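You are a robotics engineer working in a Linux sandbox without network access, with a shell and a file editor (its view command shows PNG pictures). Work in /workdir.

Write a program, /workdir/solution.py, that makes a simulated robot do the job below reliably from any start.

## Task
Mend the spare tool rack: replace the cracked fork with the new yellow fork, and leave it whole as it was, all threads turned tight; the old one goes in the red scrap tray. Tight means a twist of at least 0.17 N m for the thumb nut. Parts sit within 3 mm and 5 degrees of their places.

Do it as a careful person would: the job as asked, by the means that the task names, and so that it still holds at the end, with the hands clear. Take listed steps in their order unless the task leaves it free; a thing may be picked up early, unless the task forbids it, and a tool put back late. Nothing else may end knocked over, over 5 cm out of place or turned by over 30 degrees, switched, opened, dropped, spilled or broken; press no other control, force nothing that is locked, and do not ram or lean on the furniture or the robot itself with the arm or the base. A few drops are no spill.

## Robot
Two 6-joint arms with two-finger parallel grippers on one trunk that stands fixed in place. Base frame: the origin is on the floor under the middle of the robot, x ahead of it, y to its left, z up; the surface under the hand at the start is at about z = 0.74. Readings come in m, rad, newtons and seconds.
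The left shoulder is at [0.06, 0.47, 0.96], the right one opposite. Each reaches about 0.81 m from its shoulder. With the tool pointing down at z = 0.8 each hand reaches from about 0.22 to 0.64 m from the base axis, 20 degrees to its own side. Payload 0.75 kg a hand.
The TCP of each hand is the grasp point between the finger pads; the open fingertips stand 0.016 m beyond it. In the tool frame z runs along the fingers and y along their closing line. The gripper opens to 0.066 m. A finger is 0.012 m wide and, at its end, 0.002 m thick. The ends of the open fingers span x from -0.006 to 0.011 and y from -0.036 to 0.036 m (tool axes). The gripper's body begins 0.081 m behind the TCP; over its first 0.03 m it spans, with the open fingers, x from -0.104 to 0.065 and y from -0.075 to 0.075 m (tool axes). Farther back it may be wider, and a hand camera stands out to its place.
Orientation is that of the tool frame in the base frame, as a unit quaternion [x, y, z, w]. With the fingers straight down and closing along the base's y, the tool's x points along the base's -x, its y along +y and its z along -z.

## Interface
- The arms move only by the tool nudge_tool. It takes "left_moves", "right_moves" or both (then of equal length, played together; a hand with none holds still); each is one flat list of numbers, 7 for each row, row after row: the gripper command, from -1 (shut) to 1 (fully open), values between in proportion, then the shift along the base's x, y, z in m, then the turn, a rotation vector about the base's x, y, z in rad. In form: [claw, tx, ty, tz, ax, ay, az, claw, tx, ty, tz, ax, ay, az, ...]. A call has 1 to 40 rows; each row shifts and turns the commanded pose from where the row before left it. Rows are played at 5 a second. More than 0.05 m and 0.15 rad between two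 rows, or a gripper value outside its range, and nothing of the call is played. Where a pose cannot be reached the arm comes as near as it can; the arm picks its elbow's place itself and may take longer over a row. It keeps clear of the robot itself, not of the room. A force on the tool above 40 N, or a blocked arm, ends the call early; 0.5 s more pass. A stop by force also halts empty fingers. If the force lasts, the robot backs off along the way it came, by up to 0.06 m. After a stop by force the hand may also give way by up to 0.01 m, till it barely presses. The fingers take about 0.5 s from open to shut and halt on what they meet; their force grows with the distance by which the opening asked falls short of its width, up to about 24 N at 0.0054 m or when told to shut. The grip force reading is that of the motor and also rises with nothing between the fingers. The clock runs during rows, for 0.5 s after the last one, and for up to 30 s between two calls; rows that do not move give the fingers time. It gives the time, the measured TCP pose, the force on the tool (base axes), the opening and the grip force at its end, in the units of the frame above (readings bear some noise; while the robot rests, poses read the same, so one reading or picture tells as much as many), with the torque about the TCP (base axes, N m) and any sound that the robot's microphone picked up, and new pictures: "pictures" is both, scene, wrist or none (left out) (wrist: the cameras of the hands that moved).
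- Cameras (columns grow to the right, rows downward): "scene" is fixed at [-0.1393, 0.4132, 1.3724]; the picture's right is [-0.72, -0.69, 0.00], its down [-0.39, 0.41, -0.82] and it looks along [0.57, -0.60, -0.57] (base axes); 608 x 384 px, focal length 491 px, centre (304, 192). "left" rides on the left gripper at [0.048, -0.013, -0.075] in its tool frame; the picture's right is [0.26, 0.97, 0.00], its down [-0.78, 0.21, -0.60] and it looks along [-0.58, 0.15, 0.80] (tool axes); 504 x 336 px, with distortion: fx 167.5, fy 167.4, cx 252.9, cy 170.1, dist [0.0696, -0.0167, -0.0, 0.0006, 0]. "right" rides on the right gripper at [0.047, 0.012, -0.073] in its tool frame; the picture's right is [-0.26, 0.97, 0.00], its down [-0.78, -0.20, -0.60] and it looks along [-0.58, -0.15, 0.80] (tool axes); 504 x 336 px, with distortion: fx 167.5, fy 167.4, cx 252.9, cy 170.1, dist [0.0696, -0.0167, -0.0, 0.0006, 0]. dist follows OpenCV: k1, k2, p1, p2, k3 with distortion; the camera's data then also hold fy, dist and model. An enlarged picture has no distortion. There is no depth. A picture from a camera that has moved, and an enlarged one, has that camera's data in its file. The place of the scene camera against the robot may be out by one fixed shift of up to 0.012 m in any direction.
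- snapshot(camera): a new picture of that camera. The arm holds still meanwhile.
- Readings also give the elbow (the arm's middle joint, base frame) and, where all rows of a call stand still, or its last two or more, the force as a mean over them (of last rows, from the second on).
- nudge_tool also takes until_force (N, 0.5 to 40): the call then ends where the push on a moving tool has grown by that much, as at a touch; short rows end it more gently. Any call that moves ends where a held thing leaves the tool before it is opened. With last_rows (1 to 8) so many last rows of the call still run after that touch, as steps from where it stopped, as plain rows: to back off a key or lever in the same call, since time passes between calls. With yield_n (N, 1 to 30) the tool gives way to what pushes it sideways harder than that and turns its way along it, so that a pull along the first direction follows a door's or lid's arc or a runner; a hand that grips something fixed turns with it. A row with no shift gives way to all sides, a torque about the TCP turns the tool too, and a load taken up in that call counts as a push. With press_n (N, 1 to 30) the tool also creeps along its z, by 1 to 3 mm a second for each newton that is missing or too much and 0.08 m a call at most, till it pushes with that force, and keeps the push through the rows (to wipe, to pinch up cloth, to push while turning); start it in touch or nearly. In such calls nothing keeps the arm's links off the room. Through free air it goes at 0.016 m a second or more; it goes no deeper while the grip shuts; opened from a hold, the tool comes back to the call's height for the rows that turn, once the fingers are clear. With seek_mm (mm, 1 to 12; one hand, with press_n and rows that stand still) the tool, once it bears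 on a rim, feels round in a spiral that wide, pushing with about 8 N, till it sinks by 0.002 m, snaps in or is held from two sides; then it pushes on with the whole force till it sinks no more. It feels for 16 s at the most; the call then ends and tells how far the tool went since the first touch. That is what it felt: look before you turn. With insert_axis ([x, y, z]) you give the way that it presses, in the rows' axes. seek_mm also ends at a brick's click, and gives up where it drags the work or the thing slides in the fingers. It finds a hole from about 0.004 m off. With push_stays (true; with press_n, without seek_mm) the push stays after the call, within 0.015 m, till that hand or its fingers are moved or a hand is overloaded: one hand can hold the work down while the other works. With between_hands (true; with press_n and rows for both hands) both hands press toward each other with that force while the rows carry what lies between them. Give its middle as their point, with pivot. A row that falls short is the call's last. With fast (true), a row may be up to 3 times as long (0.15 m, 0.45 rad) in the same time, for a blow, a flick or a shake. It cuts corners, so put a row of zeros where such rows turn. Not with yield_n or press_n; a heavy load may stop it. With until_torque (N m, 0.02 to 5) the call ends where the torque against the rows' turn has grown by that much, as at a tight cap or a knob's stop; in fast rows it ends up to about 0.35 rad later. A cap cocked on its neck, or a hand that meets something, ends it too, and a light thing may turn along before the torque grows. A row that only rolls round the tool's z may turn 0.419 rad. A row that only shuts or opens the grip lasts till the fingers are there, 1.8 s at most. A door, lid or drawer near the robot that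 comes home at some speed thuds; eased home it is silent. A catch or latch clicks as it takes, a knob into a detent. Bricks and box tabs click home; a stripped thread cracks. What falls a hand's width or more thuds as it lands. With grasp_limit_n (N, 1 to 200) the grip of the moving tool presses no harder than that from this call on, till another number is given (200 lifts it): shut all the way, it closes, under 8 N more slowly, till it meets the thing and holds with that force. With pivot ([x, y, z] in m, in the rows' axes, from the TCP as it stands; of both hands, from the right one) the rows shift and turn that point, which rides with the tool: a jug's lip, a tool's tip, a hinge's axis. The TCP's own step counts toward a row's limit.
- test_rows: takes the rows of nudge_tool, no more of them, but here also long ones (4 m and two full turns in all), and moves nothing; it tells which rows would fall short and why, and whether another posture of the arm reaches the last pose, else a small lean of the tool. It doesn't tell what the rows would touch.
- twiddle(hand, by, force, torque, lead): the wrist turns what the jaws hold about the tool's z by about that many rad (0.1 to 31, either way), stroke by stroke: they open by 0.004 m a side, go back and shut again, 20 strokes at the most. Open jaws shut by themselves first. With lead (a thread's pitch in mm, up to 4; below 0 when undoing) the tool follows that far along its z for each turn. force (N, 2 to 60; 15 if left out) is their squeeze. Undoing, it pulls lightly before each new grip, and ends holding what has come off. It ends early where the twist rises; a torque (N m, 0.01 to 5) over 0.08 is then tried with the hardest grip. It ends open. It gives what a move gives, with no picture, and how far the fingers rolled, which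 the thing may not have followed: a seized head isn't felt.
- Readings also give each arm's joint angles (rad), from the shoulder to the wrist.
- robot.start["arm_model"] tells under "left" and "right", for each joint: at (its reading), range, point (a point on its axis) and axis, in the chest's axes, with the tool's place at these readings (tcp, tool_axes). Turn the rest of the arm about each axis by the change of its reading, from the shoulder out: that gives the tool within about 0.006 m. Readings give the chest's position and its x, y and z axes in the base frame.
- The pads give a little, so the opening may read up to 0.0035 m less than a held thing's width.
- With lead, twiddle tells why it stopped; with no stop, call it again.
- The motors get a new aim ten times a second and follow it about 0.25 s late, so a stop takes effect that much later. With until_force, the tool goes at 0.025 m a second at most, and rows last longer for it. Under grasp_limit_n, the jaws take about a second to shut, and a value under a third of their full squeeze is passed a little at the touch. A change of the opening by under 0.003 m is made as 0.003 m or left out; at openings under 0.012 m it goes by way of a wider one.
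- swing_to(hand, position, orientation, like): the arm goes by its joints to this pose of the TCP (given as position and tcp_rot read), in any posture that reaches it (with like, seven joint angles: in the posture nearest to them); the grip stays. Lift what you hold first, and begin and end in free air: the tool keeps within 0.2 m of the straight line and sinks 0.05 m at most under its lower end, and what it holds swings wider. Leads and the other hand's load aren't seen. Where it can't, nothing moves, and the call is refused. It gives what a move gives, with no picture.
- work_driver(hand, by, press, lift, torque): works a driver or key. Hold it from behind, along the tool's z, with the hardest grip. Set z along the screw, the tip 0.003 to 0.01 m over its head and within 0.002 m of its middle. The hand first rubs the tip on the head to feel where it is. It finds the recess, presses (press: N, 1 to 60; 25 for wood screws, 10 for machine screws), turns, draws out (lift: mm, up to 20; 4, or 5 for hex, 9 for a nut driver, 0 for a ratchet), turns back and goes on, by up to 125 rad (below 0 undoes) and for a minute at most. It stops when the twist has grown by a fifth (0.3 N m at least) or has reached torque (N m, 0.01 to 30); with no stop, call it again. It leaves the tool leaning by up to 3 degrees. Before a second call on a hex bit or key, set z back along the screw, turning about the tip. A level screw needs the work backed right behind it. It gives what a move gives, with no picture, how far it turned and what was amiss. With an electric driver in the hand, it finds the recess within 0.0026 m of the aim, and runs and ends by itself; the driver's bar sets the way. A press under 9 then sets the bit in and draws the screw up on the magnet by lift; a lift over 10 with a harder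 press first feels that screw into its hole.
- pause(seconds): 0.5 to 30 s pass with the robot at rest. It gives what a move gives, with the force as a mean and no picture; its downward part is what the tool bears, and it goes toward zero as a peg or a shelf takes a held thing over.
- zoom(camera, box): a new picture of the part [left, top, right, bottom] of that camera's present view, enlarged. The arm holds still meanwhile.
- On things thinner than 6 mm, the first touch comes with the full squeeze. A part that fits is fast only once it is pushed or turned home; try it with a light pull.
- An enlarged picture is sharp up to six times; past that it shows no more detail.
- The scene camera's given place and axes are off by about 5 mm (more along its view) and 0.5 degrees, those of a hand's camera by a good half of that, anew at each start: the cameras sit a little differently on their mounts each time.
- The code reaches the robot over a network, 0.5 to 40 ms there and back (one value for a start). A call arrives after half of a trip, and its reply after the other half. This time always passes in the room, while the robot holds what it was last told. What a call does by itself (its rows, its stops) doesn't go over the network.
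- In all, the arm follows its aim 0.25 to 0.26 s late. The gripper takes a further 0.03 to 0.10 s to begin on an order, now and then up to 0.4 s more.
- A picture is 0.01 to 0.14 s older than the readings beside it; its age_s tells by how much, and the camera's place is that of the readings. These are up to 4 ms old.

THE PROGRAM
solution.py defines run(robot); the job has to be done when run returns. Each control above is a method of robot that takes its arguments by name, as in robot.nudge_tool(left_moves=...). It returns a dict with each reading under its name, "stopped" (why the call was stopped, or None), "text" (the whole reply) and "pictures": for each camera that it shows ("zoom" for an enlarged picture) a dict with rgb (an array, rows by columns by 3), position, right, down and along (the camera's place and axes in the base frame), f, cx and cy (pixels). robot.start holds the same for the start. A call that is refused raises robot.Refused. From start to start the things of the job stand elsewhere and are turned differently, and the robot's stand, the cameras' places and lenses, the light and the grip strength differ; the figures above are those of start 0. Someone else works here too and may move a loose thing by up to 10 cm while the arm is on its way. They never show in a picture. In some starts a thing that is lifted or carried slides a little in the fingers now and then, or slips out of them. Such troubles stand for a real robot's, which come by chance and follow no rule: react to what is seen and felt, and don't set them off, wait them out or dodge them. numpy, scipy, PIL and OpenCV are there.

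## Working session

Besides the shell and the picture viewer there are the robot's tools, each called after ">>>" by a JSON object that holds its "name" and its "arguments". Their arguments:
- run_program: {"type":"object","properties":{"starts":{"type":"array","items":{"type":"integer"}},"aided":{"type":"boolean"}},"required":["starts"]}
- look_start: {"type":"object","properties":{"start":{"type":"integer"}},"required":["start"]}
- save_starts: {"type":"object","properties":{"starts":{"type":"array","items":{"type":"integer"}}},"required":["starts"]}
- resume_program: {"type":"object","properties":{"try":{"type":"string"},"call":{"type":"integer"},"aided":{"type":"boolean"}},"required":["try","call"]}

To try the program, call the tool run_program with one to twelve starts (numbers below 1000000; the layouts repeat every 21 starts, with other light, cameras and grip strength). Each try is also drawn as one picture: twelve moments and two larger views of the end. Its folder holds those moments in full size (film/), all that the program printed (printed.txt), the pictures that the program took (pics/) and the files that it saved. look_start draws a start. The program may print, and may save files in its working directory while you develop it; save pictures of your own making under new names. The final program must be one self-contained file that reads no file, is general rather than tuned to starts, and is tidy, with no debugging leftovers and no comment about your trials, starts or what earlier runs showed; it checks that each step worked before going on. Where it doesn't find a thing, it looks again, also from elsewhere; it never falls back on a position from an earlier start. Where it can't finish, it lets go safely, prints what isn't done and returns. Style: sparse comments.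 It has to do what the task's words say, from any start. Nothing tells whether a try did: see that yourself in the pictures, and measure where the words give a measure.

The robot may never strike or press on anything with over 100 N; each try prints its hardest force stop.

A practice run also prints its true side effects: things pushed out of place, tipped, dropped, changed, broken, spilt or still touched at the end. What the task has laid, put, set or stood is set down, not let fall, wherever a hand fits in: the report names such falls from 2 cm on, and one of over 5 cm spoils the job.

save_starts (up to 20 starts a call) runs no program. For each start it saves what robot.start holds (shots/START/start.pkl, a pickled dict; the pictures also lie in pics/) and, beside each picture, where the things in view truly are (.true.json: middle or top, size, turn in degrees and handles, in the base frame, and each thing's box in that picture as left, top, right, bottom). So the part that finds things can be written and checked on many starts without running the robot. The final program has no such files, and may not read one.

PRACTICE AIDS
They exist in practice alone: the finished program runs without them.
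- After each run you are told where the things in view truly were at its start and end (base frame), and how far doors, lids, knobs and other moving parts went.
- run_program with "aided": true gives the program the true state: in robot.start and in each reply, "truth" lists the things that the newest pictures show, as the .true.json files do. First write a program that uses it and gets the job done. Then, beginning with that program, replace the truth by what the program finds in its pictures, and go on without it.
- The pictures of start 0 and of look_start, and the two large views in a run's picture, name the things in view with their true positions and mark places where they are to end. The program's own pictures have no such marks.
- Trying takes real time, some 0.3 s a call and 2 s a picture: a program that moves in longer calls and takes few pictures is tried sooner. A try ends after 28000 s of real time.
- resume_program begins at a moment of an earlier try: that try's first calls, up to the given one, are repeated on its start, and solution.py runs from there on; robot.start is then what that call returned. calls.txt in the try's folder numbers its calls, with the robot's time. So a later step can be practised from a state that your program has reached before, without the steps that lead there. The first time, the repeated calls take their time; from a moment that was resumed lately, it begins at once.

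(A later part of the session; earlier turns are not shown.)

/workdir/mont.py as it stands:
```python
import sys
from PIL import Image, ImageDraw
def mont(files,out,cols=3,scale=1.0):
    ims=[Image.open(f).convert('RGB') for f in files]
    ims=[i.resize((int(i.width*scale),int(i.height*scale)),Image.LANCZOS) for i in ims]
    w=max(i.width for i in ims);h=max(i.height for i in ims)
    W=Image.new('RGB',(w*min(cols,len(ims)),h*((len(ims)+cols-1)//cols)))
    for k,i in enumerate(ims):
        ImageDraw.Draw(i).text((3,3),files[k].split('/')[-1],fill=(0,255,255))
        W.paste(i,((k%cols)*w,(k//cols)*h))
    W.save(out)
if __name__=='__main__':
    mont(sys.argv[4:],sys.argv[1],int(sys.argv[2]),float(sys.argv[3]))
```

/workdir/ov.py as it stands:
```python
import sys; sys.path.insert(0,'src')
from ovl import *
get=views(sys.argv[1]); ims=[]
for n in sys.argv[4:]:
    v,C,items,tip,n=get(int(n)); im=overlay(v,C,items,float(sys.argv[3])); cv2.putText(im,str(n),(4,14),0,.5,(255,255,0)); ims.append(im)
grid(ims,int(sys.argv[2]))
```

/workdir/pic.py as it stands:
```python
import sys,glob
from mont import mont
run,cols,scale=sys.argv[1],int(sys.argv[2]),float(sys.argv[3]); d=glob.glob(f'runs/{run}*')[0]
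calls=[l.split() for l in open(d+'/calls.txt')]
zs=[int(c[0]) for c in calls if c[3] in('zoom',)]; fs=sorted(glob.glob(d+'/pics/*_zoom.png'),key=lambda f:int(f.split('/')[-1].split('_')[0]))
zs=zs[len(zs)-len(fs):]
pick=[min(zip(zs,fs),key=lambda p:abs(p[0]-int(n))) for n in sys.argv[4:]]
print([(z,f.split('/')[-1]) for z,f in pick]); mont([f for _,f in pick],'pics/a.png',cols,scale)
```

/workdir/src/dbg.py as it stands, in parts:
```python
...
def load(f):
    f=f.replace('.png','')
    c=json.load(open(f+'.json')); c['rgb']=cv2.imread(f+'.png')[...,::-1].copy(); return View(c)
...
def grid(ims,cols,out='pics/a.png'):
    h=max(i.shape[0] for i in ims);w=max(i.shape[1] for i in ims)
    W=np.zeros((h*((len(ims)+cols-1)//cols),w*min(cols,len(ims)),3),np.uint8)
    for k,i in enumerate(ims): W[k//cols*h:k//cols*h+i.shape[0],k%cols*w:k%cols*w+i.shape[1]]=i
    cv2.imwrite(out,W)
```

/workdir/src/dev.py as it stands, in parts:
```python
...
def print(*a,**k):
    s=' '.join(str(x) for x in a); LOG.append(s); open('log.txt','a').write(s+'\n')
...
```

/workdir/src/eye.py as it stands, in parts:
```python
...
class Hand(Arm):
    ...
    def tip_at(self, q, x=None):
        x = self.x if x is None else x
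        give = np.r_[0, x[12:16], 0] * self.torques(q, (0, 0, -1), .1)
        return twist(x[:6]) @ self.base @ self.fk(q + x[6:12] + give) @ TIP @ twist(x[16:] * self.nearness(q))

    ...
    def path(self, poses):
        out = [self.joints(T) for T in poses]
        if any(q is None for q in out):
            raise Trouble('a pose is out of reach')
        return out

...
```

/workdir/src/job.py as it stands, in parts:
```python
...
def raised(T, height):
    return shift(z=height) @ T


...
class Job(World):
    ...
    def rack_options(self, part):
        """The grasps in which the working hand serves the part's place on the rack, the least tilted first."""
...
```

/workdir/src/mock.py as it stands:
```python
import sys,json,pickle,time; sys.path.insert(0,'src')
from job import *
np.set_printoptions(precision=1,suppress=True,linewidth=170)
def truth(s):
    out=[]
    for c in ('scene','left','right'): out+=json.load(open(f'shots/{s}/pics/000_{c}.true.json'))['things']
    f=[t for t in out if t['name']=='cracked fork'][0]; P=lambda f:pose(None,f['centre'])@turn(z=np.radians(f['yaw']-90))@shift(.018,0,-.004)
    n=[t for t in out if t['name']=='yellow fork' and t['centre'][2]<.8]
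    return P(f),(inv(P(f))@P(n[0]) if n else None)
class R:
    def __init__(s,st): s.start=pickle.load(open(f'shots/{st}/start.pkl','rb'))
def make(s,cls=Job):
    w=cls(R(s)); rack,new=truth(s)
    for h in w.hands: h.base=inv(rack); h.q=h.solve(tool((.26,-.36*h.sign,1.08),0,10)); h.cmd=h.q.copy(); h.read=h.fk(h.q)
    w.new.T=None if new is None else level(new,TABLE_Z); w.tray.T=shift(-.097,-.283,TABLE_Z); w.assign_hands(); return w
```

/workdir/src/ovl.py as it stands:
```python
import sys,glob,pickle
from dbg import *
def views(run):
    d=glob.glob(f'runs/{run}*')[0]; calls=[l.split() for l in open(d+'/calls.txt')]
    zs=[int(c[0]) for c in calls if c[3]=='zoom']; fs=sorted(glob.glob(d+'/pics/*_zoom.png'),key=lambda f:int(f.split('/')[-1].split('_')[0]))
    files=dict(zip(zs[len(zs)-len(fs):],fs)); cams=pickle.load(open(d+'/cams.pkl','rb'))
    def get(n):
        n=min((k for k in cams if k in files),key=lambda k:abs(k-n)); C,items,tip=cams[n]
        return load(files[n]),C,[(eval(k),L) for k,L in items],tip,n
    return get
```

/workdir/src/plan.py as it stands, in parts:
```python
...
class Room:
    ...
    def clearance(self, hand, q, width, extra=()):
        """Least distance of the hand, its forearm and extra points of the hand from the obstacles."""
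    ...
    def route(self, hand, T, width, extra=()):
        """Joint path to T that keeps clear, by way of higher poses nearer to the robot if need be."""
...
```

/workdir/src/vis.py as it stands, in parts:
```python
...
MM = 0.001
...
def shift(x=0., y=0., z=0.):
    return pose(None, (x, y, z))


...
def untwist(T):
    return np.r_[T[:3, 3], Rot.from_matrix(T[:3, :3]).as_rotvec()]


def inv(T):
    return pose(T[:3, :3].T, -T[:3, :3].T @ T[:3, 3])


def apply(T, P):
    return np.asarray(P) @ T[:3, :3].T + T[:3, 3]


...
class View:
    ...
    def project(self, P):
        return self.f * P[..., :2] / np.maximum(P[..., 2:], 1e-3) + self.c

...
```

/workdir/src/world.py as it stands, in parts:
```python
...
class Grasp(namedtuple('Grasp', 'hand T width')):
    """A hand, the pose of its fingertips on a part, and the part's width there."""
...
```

```bash
cd /workdir && tail -75 runs/020_start1/log.txt; python3 pic.py 020 2 1.3 186 189 403 406
```

```text
left hand: stopped in row 26 (left hand): the held thing left the tool; the commanded pose is now the measured one
    look 222 0.78 [-0.   0.3 -0.2] [ 0.1  0.1 -0. ]
    look 226 0.73 [0.1 0.2 0.4] [ 0.1 -0.  -0. ]
228   587 ready     [-0.5  0.2  0.2] [-0.2  0.1  0.4] w34.3
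229   593 turned    [-1.1 -0.7  0.1] [ 0.1  0.2 -0.1] w20.0
230   600 ready     [-0.1  0.8  0.2] [-0.2  0.2  0.3] w34.0
231   606 turned    [-1.5 -1.3  0.1] [-0.4  0.1  0.2] w20.0
232   613 ready     [-0.3 -0.4 -0.3] [-0.3  0.2  0.4] w34.0
233   619 turned    [-1.1 -1.  -0.2] [-0.1  0.4  0.3] w20.0
234   626 ready     [ 0.1 -0.7 -0.4] [-0.3  0.2  0.4] w34.0
235   632 turned    [-1.2 -0.6 -0.3] [-0.3  0.  -0. ] w19.4
236   634 pulled    [-0.2 -0.1  0.1] [0.  0.1 0.2] w19.4 | [  0.  -22.   30.2] [0. 0. 0.] | ['[  0. -22.  26.] yaw 127 tilt 0']
239   640 ready     [ 0.1 -0.8 -0.7] [-0.3  0.2  0.5] w34.3
240   646 turned    [-1.  -0.7 -0.5] [0.  0.3 0. ] w19.4
241   648 pulled    [-0.5 -0.1  0.2] [-0.   0.2  0.2] w19.4 | [  0.  -22.   30.2] [0. 0. 0.] | ['[  0. -22.  26.] yaw -52 tilt 0']
247   659 ready     [ 0.2  0.2 -1.7] [ 0.2 -0.2  1. ] w34.3
248   665 turned    [-1.6 -1.4 -1.6] [-0.1  0.4  0.1] w19.4
249   666 pulled    [-0.4  0.   0.2] [0.  0.1 0.3] w19.4 | [  0.  -22.   30.2] [0. 0. 0.] | ['[  0. -22.  27.] yaw 128 tilt 0']
254   676 ready     [-0.1 -0.3 -0.8] [ 0.1 -0.   0.2] w34.6
255   682 turned    [-1.4 -1.1 -0.6] [-0.3  0.2  0. ] w19.4
256   684 pulled    [-0.2 -0.1  0.1] [0.  0.1 0.3] w19.4 | [  0.  -22.   30.2] [0. 0. 0.] | ['[  0. -22.  27.] yaw -52 tilt 0']
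261   694 ready     [-0.2  0.6 -0.3] [0.2 0.  0.5] w34.6
262   699 turned    [-2.  -1.9  0.2] [-0.3  0.2  0. ] w19.4
263   701 pulled    [-0.5 -0.1  0.2] [-0.1  0.1  0. ] w19.4 | [  0.  -22.   30.2] [0. 0. 0.] | ['[  0. -22.  28.] yaw 127 tilt 0']
269   713 ready     [-0.8 -1.3  0. ] [-0.   0.2  0.1] w34.3
270   719 turned    [-0.7 -0.1  1. ] [-0.   0.2  0.3] w19.4
271   720 pulled    [-0.5 -0.1  0.3] [0.1 0.2 0. ] w19.4 | [  0.  -22.   30.2] [0. 0. 0.] | ['[  0. -22.  28.] yaw -52 tilt 0']
277   731 ready     [-0.5 -1.4 -0.5] [0.  0.1 0.7] w34.3
278   737 turned    [-0.9 -0.1  0.1] [-0.   0.2  0.1] w19.4
279   739 pulled    [-0.4  0.   0.1] [0.1 0.  0.2] w19.4 | [  0.  -22.   30.2] [0. 0. 0.] | ['[  0. -22.  29.] yaw 128 tilt 0']
284   748 ready     [-0.4 -0.3 -0.5] [ 0.  -0.2  0.3] w34.6
285   754 turned    [-1.3 -0.7 -0.2] [0.1 0.5 0.5] w19.4
286   756 pulled    [-0.5  0.   0.2] [0.  0.2 0. ] w19.4 | [  0.  -22.   30.2] [0. 0. 0.] | ['[  0. -22.  29.] yaw -52 tilt 0']
292   767 ready     [-0.3 -1.3  0.8] [-0.3 -0.   0.2] w34.6
293   773 turned    [-1.1 -0.7  1.7] [-0.1  0.1  0.4] w19.4
left hand: stopped in row 4 (left hand): the held thing left the tool; the commanded pose is now the measured one
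295   776 pulled    [-1.7 -0.7  5.5] [-0.1  0.4 -0.1] w0.0 | [  0.  -22.   30.2] [0. 0. 0.] | ['[  0. -22.  30.] yaw 131 tilt 0']
299   785 ready     [0.4 0.2 1. ] [-0.3 -0.  -0.2] w34.0
300   791 turned    [-2.  -1.4  1.3] [-0.3  0.3 -0.1] w19.2
301   792 pulled    [-0.1 -0.4  8.5] [-0.1 -0.1  0.2] w19.4 | [  0.  -22.   30.2] [0. 0. 0.] | ['[  0. -22.  39.] yaw -52 tilt 1']
303   795 lift      [ 0.4 -0.3  4.4] [-0.2 -0.1  0.2] w19.4
    measure 304 thumb nut 0.83 [-0.6 -0.6  0.3] [ 0. -0. -0.]
304   795 held      [1.  0.2 4.7] [-0.2 -0.2  0.1] w19.4 | [  0.2 -22.8  59.4] [-0.3 -0.3  0.2] | ['[  0. -22.  59.] yaw -52 tilt 1']
    measure 307 thumb nut 0.98 [-0.2  0.8 -1.1] [-1.2  0.6  0. ]
310   809 set True  [ 1.6 -1.5  1.7] [-0.6 -0.3  0. ] w19.2
    measure 314 thumb nut 1.00 [-0.   1.4 -0.8] [ 0.   0.  -0.1]
314   813 lies      [ 0.1 -0.6 30.5] [-0.8 -0.1  0.1] w34.3 | [-183.   139.8  -97.2] [  0.    0.  -20.2] | ['[-183.  140.  -98.] yaw -73 tilt 0']
    look 318 0.73 [ 0.3 -0.3  0.1] [ 0.  -0.  -0.1]
    look 321 0.73 [0.5 0.2 0.2] [ 0.   0.1 -0. ]
    look 326 0.69 [ 0.5  0.3 -0. ] [ 0.1  0.  -0. ]
329   835 down      [-1.1  1.8  4. ] [ 0.2 -0.1  0.1] w65.6 | [ 0.  0. 13.] [0. 0. 0.] | ['[ 0.  0. 15.] yaw -180 tilt 3']
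    look 334 0.67 [0.2 0.4 0.1] [0.1 0.1 0. ]
    look 341 0.69 [0.2 0.  0.1] [-0.  -0.1 -0. ]
348   858 down      [-0.5  1.1  0.2] [ 0.1 -0.2 -0.2] w65.9 | [ 0.  0. 13.] [0. 0. 0.] | ['[ 0.  0. 13.] yaw -180 tilt 0']
352   864 lift      [ 0.3 -0.4 -1.1] [ 0.1 -0.  -0.2] w61.0
    measure 353 clamp strip 0.89 [-4.8  0.6  6.8] [-0.4 -6.2 -0.1]
353   864 held      [ 0.6 -0.4 -0.9] [ 0.1  0.1 -0.3] w61.0 | [-4.1 -0.5 48.8] [-0.4 -6.1 -0.4] | ['[ 0.  0. 42.] yaw -180 tilt 0']
    measure 357 clamp strip 0.92 [ 3.8 -0.2 -8.4] [-0.6  9.3 -0.4]
360   881 set True  [0.8 0.5 0.4] [ 0.3 -0.1  0.1] w61.0
    measure 364 clamp strip 0.71 [ 0.  -2.9 -0.4] [-0.  -0.   0.4]
364   886 lies      [-0.2  2.4 26.2] [ 0.5 -0.   0. ] w65.9 | [-184.3    3.2 -101. ] [  -0.     0.1 -179.5] | ['[-182.    3. -101.] yaw 0 tilt 0']
left hand: stopped in row 21 (left hand): the force on the tool passed its limit at 40 N (the readings are from after the stop); the commanded pose is now the measured one
    look 370 0.62 [0.1 0.1 0.3] [-0.   0.1 -0.1]
    look 373 0.58 [ 0.3 -0.   0.3] [-0.  -0.  -0.1]
    look 377 0.76 [-0.2  0.2  0.1] [-0.   0.1  0. ]
384   914 down      [0.7 0.2 1.8] [-0.1 -0.4 -0.2] w65.9 | [-18.    0.    4.5] [0. 0. 0.] | ['[-17.   1.   4.] yaw 0 tilt 0']
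388   920 lift      [-0.1 -0.7 -2.4] [ 0.1 -0.  -0.2] w63.2
    measure 389 cracked fork 0.88 [ 0.5  0.3 -2.3] [0.3 0.9 0.1]
389   920 held      [-0.1 -0.3 -2.1] [ 0.1  0.  -0.2] w63.2 | [-17.6  -0.6  39.2] [ 0.4  0.9 -0.1] | ['[-18.   0.  41.] yaw 0 tilt 0']
    measure 392 cracked fork 0.85 [-1.4 -0.3  1.6] [-1.1 -0.1 -0.5]
395   934 set True  [ 0.6 -0.   0.3] [ 0.  -0.2 -0.2] w63.2
    measure 399 cracked fork 0.96 [ 0.5  1.2 -0.1] [0.2 0.1 0.9]
399   938 lies      [-1.1  0.8 24.2] [ 0.4  0.4 -0.2] w65.9 | [-149.9 -106.4  -99.9] [ 0.1  0.1 40.7] | ['[-149. -107. -101.] yaw 41 tilt 0']
    look 402 0.65 [ 0.5 -0.1  0.8] [ 0.  -0.1 -0.1]
    look 405 0.65 [0.1 0.  0.3] [-0.  -0.  -0.1]
[(186, '227_zoom.png'), (189, '230_zoom.png'), (403, '458_zoom.png'), (406, '461_zoom.png')]
```

View /workdir/pics/a.png

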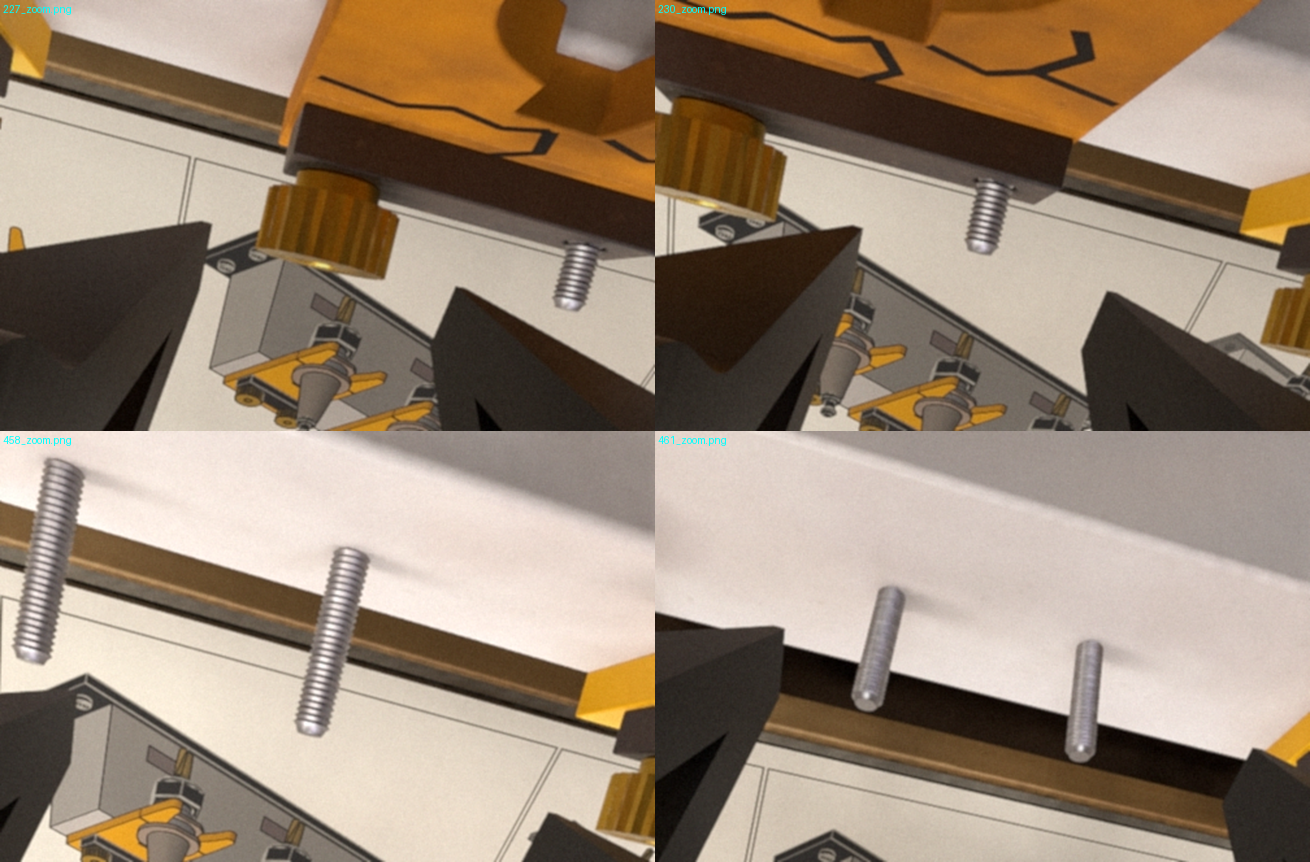

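```bash
cd /workdir && python3 ov.py 020 2 1.5 186 189 403 406
```

```text
(no output)
```

View /workdir/pics/a.png

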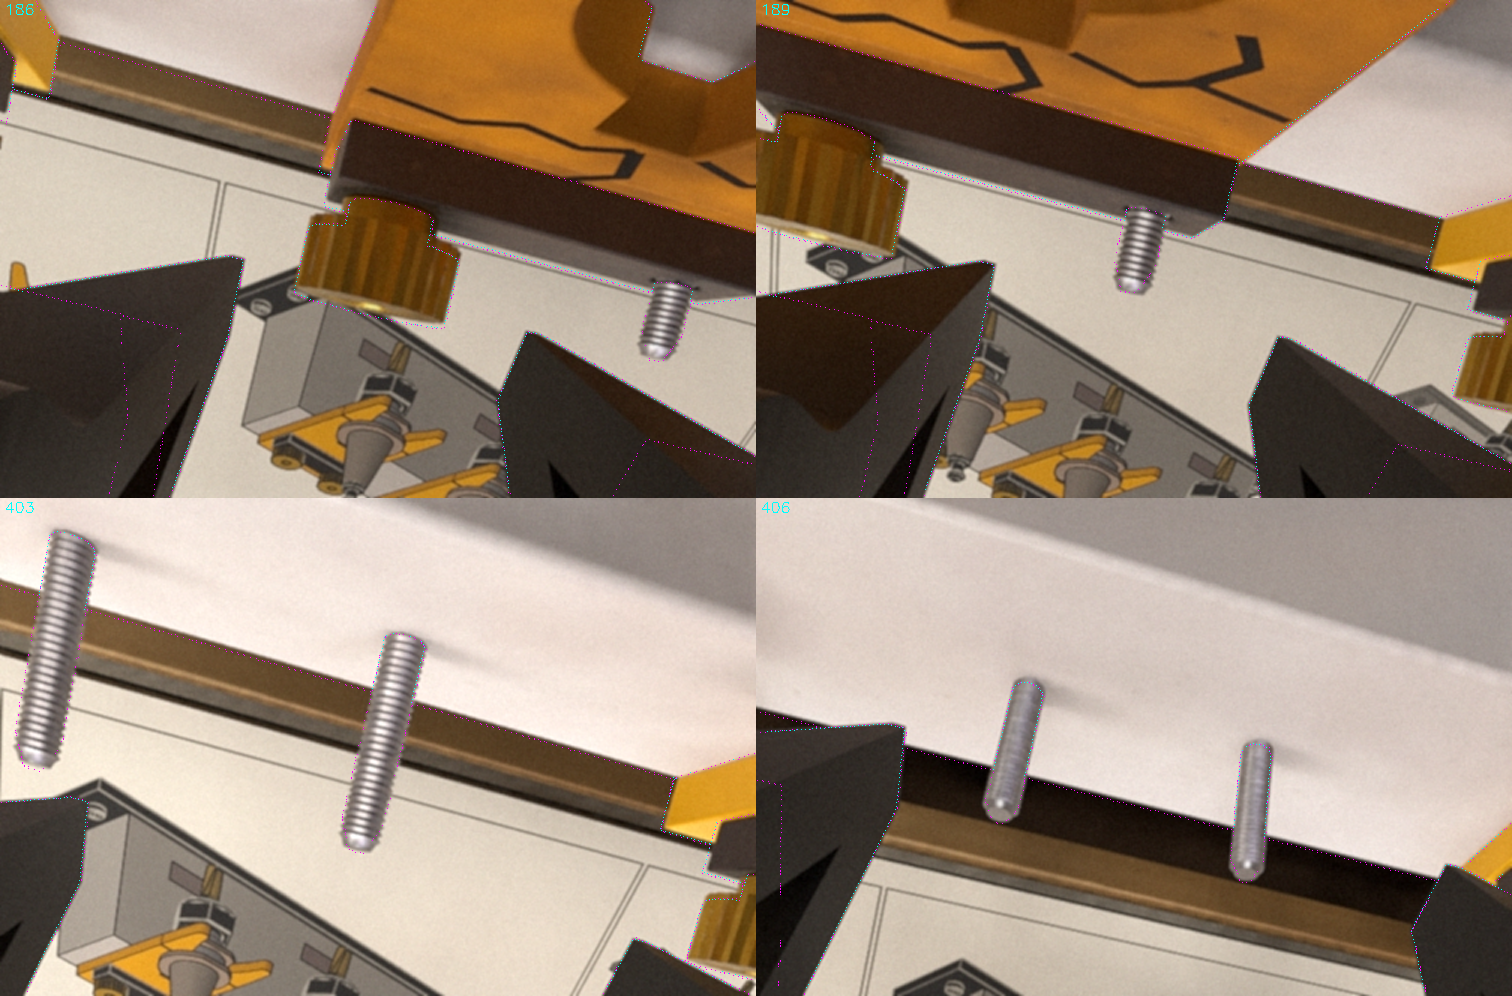

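```bash
cd /workdir && cat > rect.py <<'E'
import sys; sys.path.insert(0,'src')
from ovl import *
def rect(v,C,p,hw,z0,z1,s=14):
    d=np.array([p[0],p[1],0])-C[:3,3]; d[2]=0; d/=np.linalg.norm(d); r=np.array([d[1],-d[0],0])
    a,z=np.meshgrid(np.arange(-hw*s,hw*s)/s,z1-np.arange(0,(z1-z0)*s)/s)
    P=np.array([p[0],p[1],0])+a[...,None]*r*MM+z[...,None]*np.array([0,0,MM])
    uv=v.project(apply(inv(C),P)).astype(np.float32)
    im=cv2.remap(v.rgb[...,::-1].copy(),uv[...,0],uv[...,1],cv2.INTER_CUBIC)
    for k in range(z0,z1):
        if k%2==0: y=int((z1-k)*s); im[y,::4]=(255,255,0); cv2.putText(im,str(k),(0,y+3),0,.35,(255,0,255))
    for k in range(-hw+1,hw):
        if k%2==0: x=int((k+hw)*s); im[::4,x]=(255,255,0); cv2.putText(im,str(k),(x-6,10),0,.35,(255,0,255))
    print('elev',np.degrees(np.arctan2(C[2,3]-(z0+z1)/2*MM,np.linalg.norm(C[:2,3]-p[:2]))))
    return im
if __name__=='__main__':
    get=views('020'); ims=[]
    for n,p,hw,z0,z1 in ((186,(0,-.022),15,6,36),(189,(0,.022),12,6,36),(403,(0,.022),10,-3,33)):
        v,C,items,tip,n=get(n); ims.append(rect(v,C,np.array(p),hw,z0,z1,16))
    grid(ims,3)
E
python3 rect.py
```

```text
Traceback (most recent call last):
  File "/workdir/rect.py", line 18, in <module>
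    v,C,items,tip,n=get(n); ims.append(rect(v,C,np.array(p),hw,z0,z1,16))
                                       ~~~~^^^^^^^^^^^^^^^^^^^^^^^^^^^^^
  File "/workdir/rect.py", line 10, in rect
    if k%2==0: y=int((z1-k)*s); im[y,::4]=(255,255,0); cv2.putText(im,str(k),(0,y+3),0,.35,(255,0,255))
                                ~~^^^^^^^
IndexError: index 480 is out of bounds for axis 0 with size 480
```

View /workdir/pics/a.png

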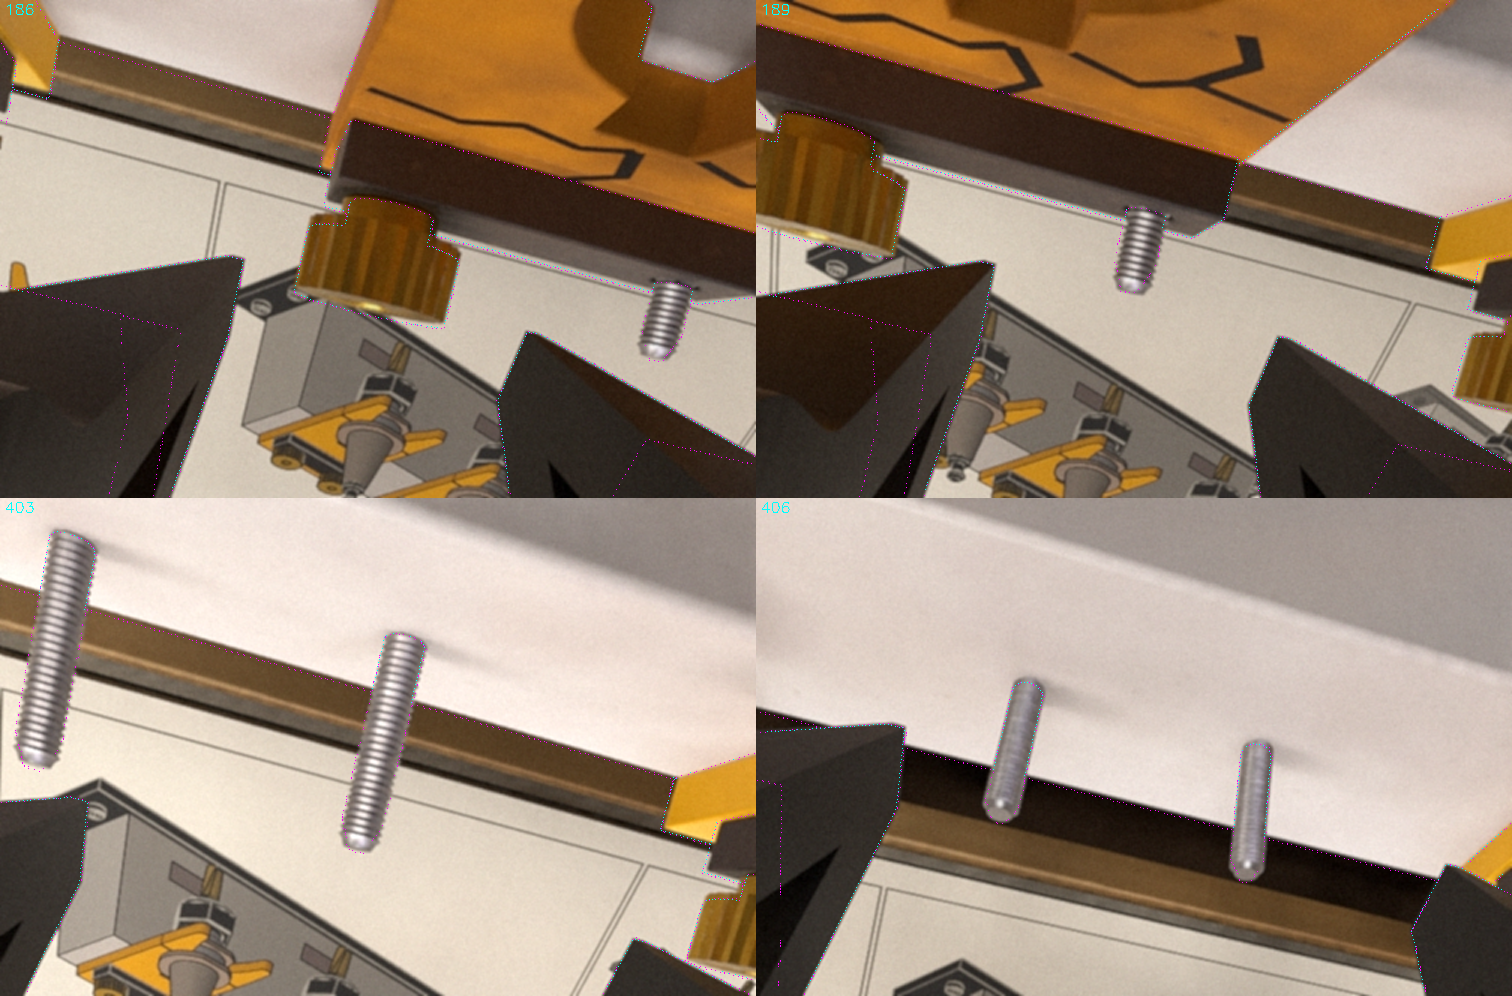

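```bash
cd /workdir && sed -i 's/for k in range(z0,z1):/for k in range(z0+1,z1):/' rect.py && python3 rect.py
```

```text
elev 9.057859862960774
elev 9.124421499882489
elev 12.250275610478905
```

View /workdir/pics/a.png

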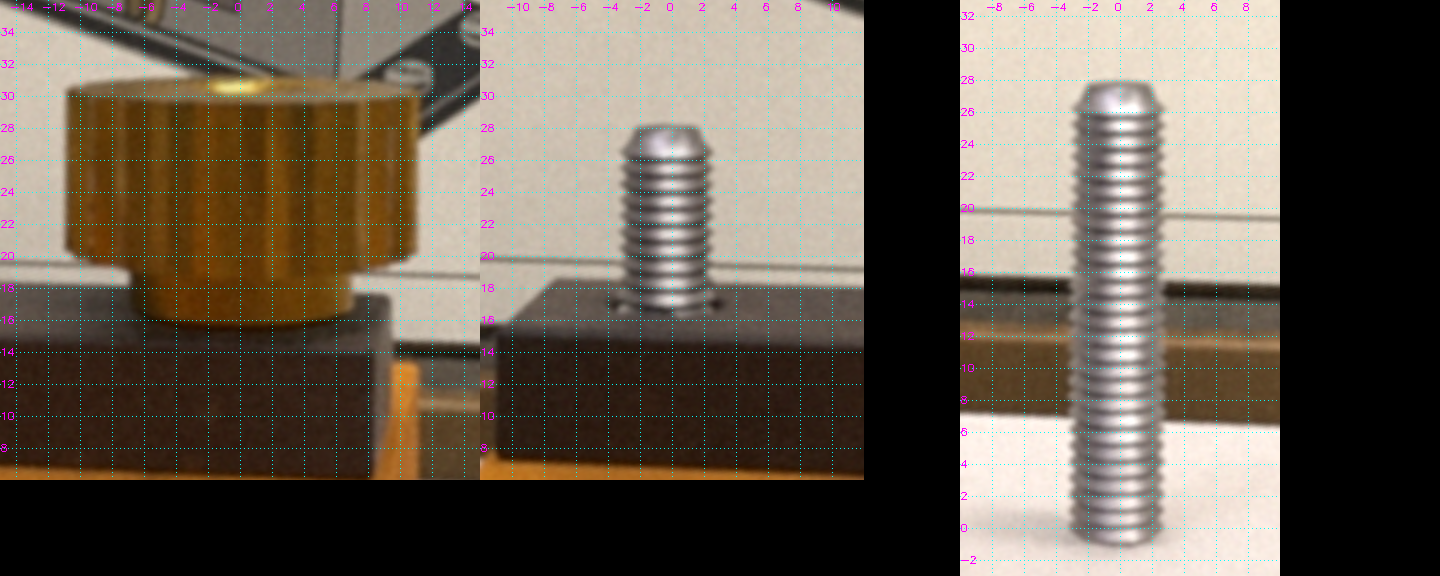

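```bash
cd /workdir && sed -i 's/^NUT = lathe.*/NUT = lathe([(7, 0), (7, 4), (11, 4.01), (11, 14)], BRASS, .7)/; s/^STUD = lathe.*/STUD = lathe([(3, 0), (3, 26.5), (2, 28)], STEEL, 0, 10)/' src/model.py && sed -n 360,372p runs/020_start1/calls.txt | cut -c1-260; ls runs/020_start1 runs/020_start1/film; cat runs/020_start1/printed.txt | cut -c1-400 | tail -20
```

```text
360 881.2 s nudge_tool
361 882.0 s nudge_tool
362 883.3 s nudge_tool
363 885.5 s nudge_tool
364 885.5 s zoom
365 885.6 s snapshot
366 890.5 s nudge_tool
367 891.8 s swing_to
368 894.9 s nudge_tool
369 895.6 s nudge_tool
370 895.7 s zoom
371 897.7 s nudge_tool
372 898.4 s nudge_tool
runs/020_start1:
calls.txt
cams.pkl
ck_bare.pkl
ck_nut1.pkl
ck_off1.pkl
ck_old.pkl
ck_strip.pkl
film
film.png
log.txt
pics
printed.txt
solution.py

runs/020_start1/film:
00_351s.png
01_398s.png
02_419s.png
03_472s.png
04_529s.png
05_562s.png
06_626s.png
07_665s.png
08_739s.png
09_826s.png
10_874s.png
11_954s.png
    look 405 0.65 [0.1 0.  0.3] [-0.  -0.  -0.1] | cpu 19
```

```bash
cd /workdir && cat >> src/mock.py <<'E'
def load_ck(run,name,start,cls=Job):
    import glob
    n,st=pickle.load(open(glob.glob(f'runs/{run}*')[0]+f'/ck_{name}.pkl','rb')); w=cls(R(start)); objs=[w]+w.hands+w.parts
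    for o,d in zip(objs,st):
        for k,v in d.items():
            tag=v[0] if isinstance(v,tuple) and v and isinstance(v[0],str) else None
            setattr(o,k,objs[v[1]] if tag=='@' else Grasp(objs[v[1]],*v[2:]) if tag=='G' else v)
    return w
def fmt(T):
    v=untwist(T); return '%s %s'%(v[:3]*1000, np.degrees(v[3:]))
E
cat > /tmp/t.py <<'E'
import sys; sys.path.insert(0,'src')
from mock import *
w=load_ck('020','strip',1); h=w.worker
part=w.old; g=w.rack_options(part)[0]
hover=part.height + .005 - g.T[2, 3] + abs(g.T[2, 1]) * g.opening / 2
G=raised(part.T@g.T,hover)@shift(z=-.06)
room=w.room(h); print(fmt(h.tip),fmt(G))
path=room.route(h,G,.066)
for k,q in enumerate(path): print(k,h.tip_at(q)[:3,3]*1000,np.round(q*57.3),'%.1f'%(1000*room.clearance(h,q,.066)))
E
python3 /tmp/t.py; python3 pic.py 020 2 1 364 370
```

```text
[-184.8    2.8  -72.8] [177.9   0.5 -23.9] [-22.5   0.   72.7] [  0. 168.   0.]
0 [-178.4    1.7  -68.7] [  52.   35.   93.   14.   61. -130.] 0.0
1 [-172.1    0.7  -64.6] [  51.   35.   92.   13.   62. -123.] 0.0
2 [-165.8   -0.1  -60.3] [  51.   35.   92.   13.   62. -116.] 0.1
3 [-159.5   -1.   -55.9] [  51.   35.   91.   12.   63. -109.] 3.9
4 [-153.3   -1.7  -51.4] [  51.   34.   90.   11.   63. -103.] 10.7
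5 [-147.    -2.3  -46.8] [ 51.  34.  89.  10.  63. -96.] 1.3
6 [-140.8   -2.9  -42.2] [ 50.  34.  88.   9.  64. -89.] 0.0
7 [-134.7   -3.4  -37.4] [ 50.  34.  87.   8.  64. -82.] 0.0
8 [-128.5   -3.9  -32.5] [ 50.  34.  86.   7.  65. -75.] 9.4
9 [-122.4   -4.3  -27.5] [ 50.  34.  85.   7.  65. -68.] 1.1
10 [-116.4   -4.6  -22.4] [ 50.  33.  84.   6.  65. -62.] 0.0
11 [-110.3   -4.9  -17.2] [ 49.  33.  84.   5.  66. -55.] 0.9
12 [-104.3   -5.   -11.9] [ 49.  33.  83.   4.  66. -48.] 0.0
13 [-98.3  -5.2  -6.5] [ 49.  33.  82.   3.  66. -41.] 0.0
14 [-92.4  -5.2  -1. ] [ 49.  33.  81.   2.  67. -34.] 8.7
15 [-86.4  -5.2   4.6] [ 49.  33.  80.   1.  67. -27.] 21.1
16 [-80.5  -5.1  10.3] [ 48.  32.  79.   0.  68. -21.] 33.5
17 [-74.6  -5.   16.1] [ 48.  32.  78.  -0.  68. -14.] 42.7
18 [-68.8  -4.8  22. ] [48. 32. 77. -1. 68. -7.] 51.4
19 [-62.9  -4.5  28. ] [48. 32. 76. -2. 69. -0.] 56.1
20 [-57.1  -4.1  34. ] [48. 32. 76. -3. 69.  7.] 58.0
21 [-51.3  -3.7  40.2] [47. 32. 75. -4. 69. 14.] 60.4
22 [-45.5  -3.2  46.5] [47. 32. 74. -5. 70. 20.] 63.4
23 [-39.7  -2.6  52.9] [47. 31. 73. -6. 70. 27.] 69.7
24 [-33.9  -1.8  59.4] [47. 31. 72. -7. 71. 34.] 74.2
25 [-28.2  -1.   66. ] [47. 31. 71. -7. 71. 41.] 78.9
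26 [-22.5   0.   72.7] [46. 31. 70. -8. 71. 48.] 83.9
[(364, '418_zoom.png'), (370, '424_zoom.png')]
```

```bash
cd /workdir && python3 ov.py 020 3 1 353 357 364 389 392 307
```

```text
(no output)
```

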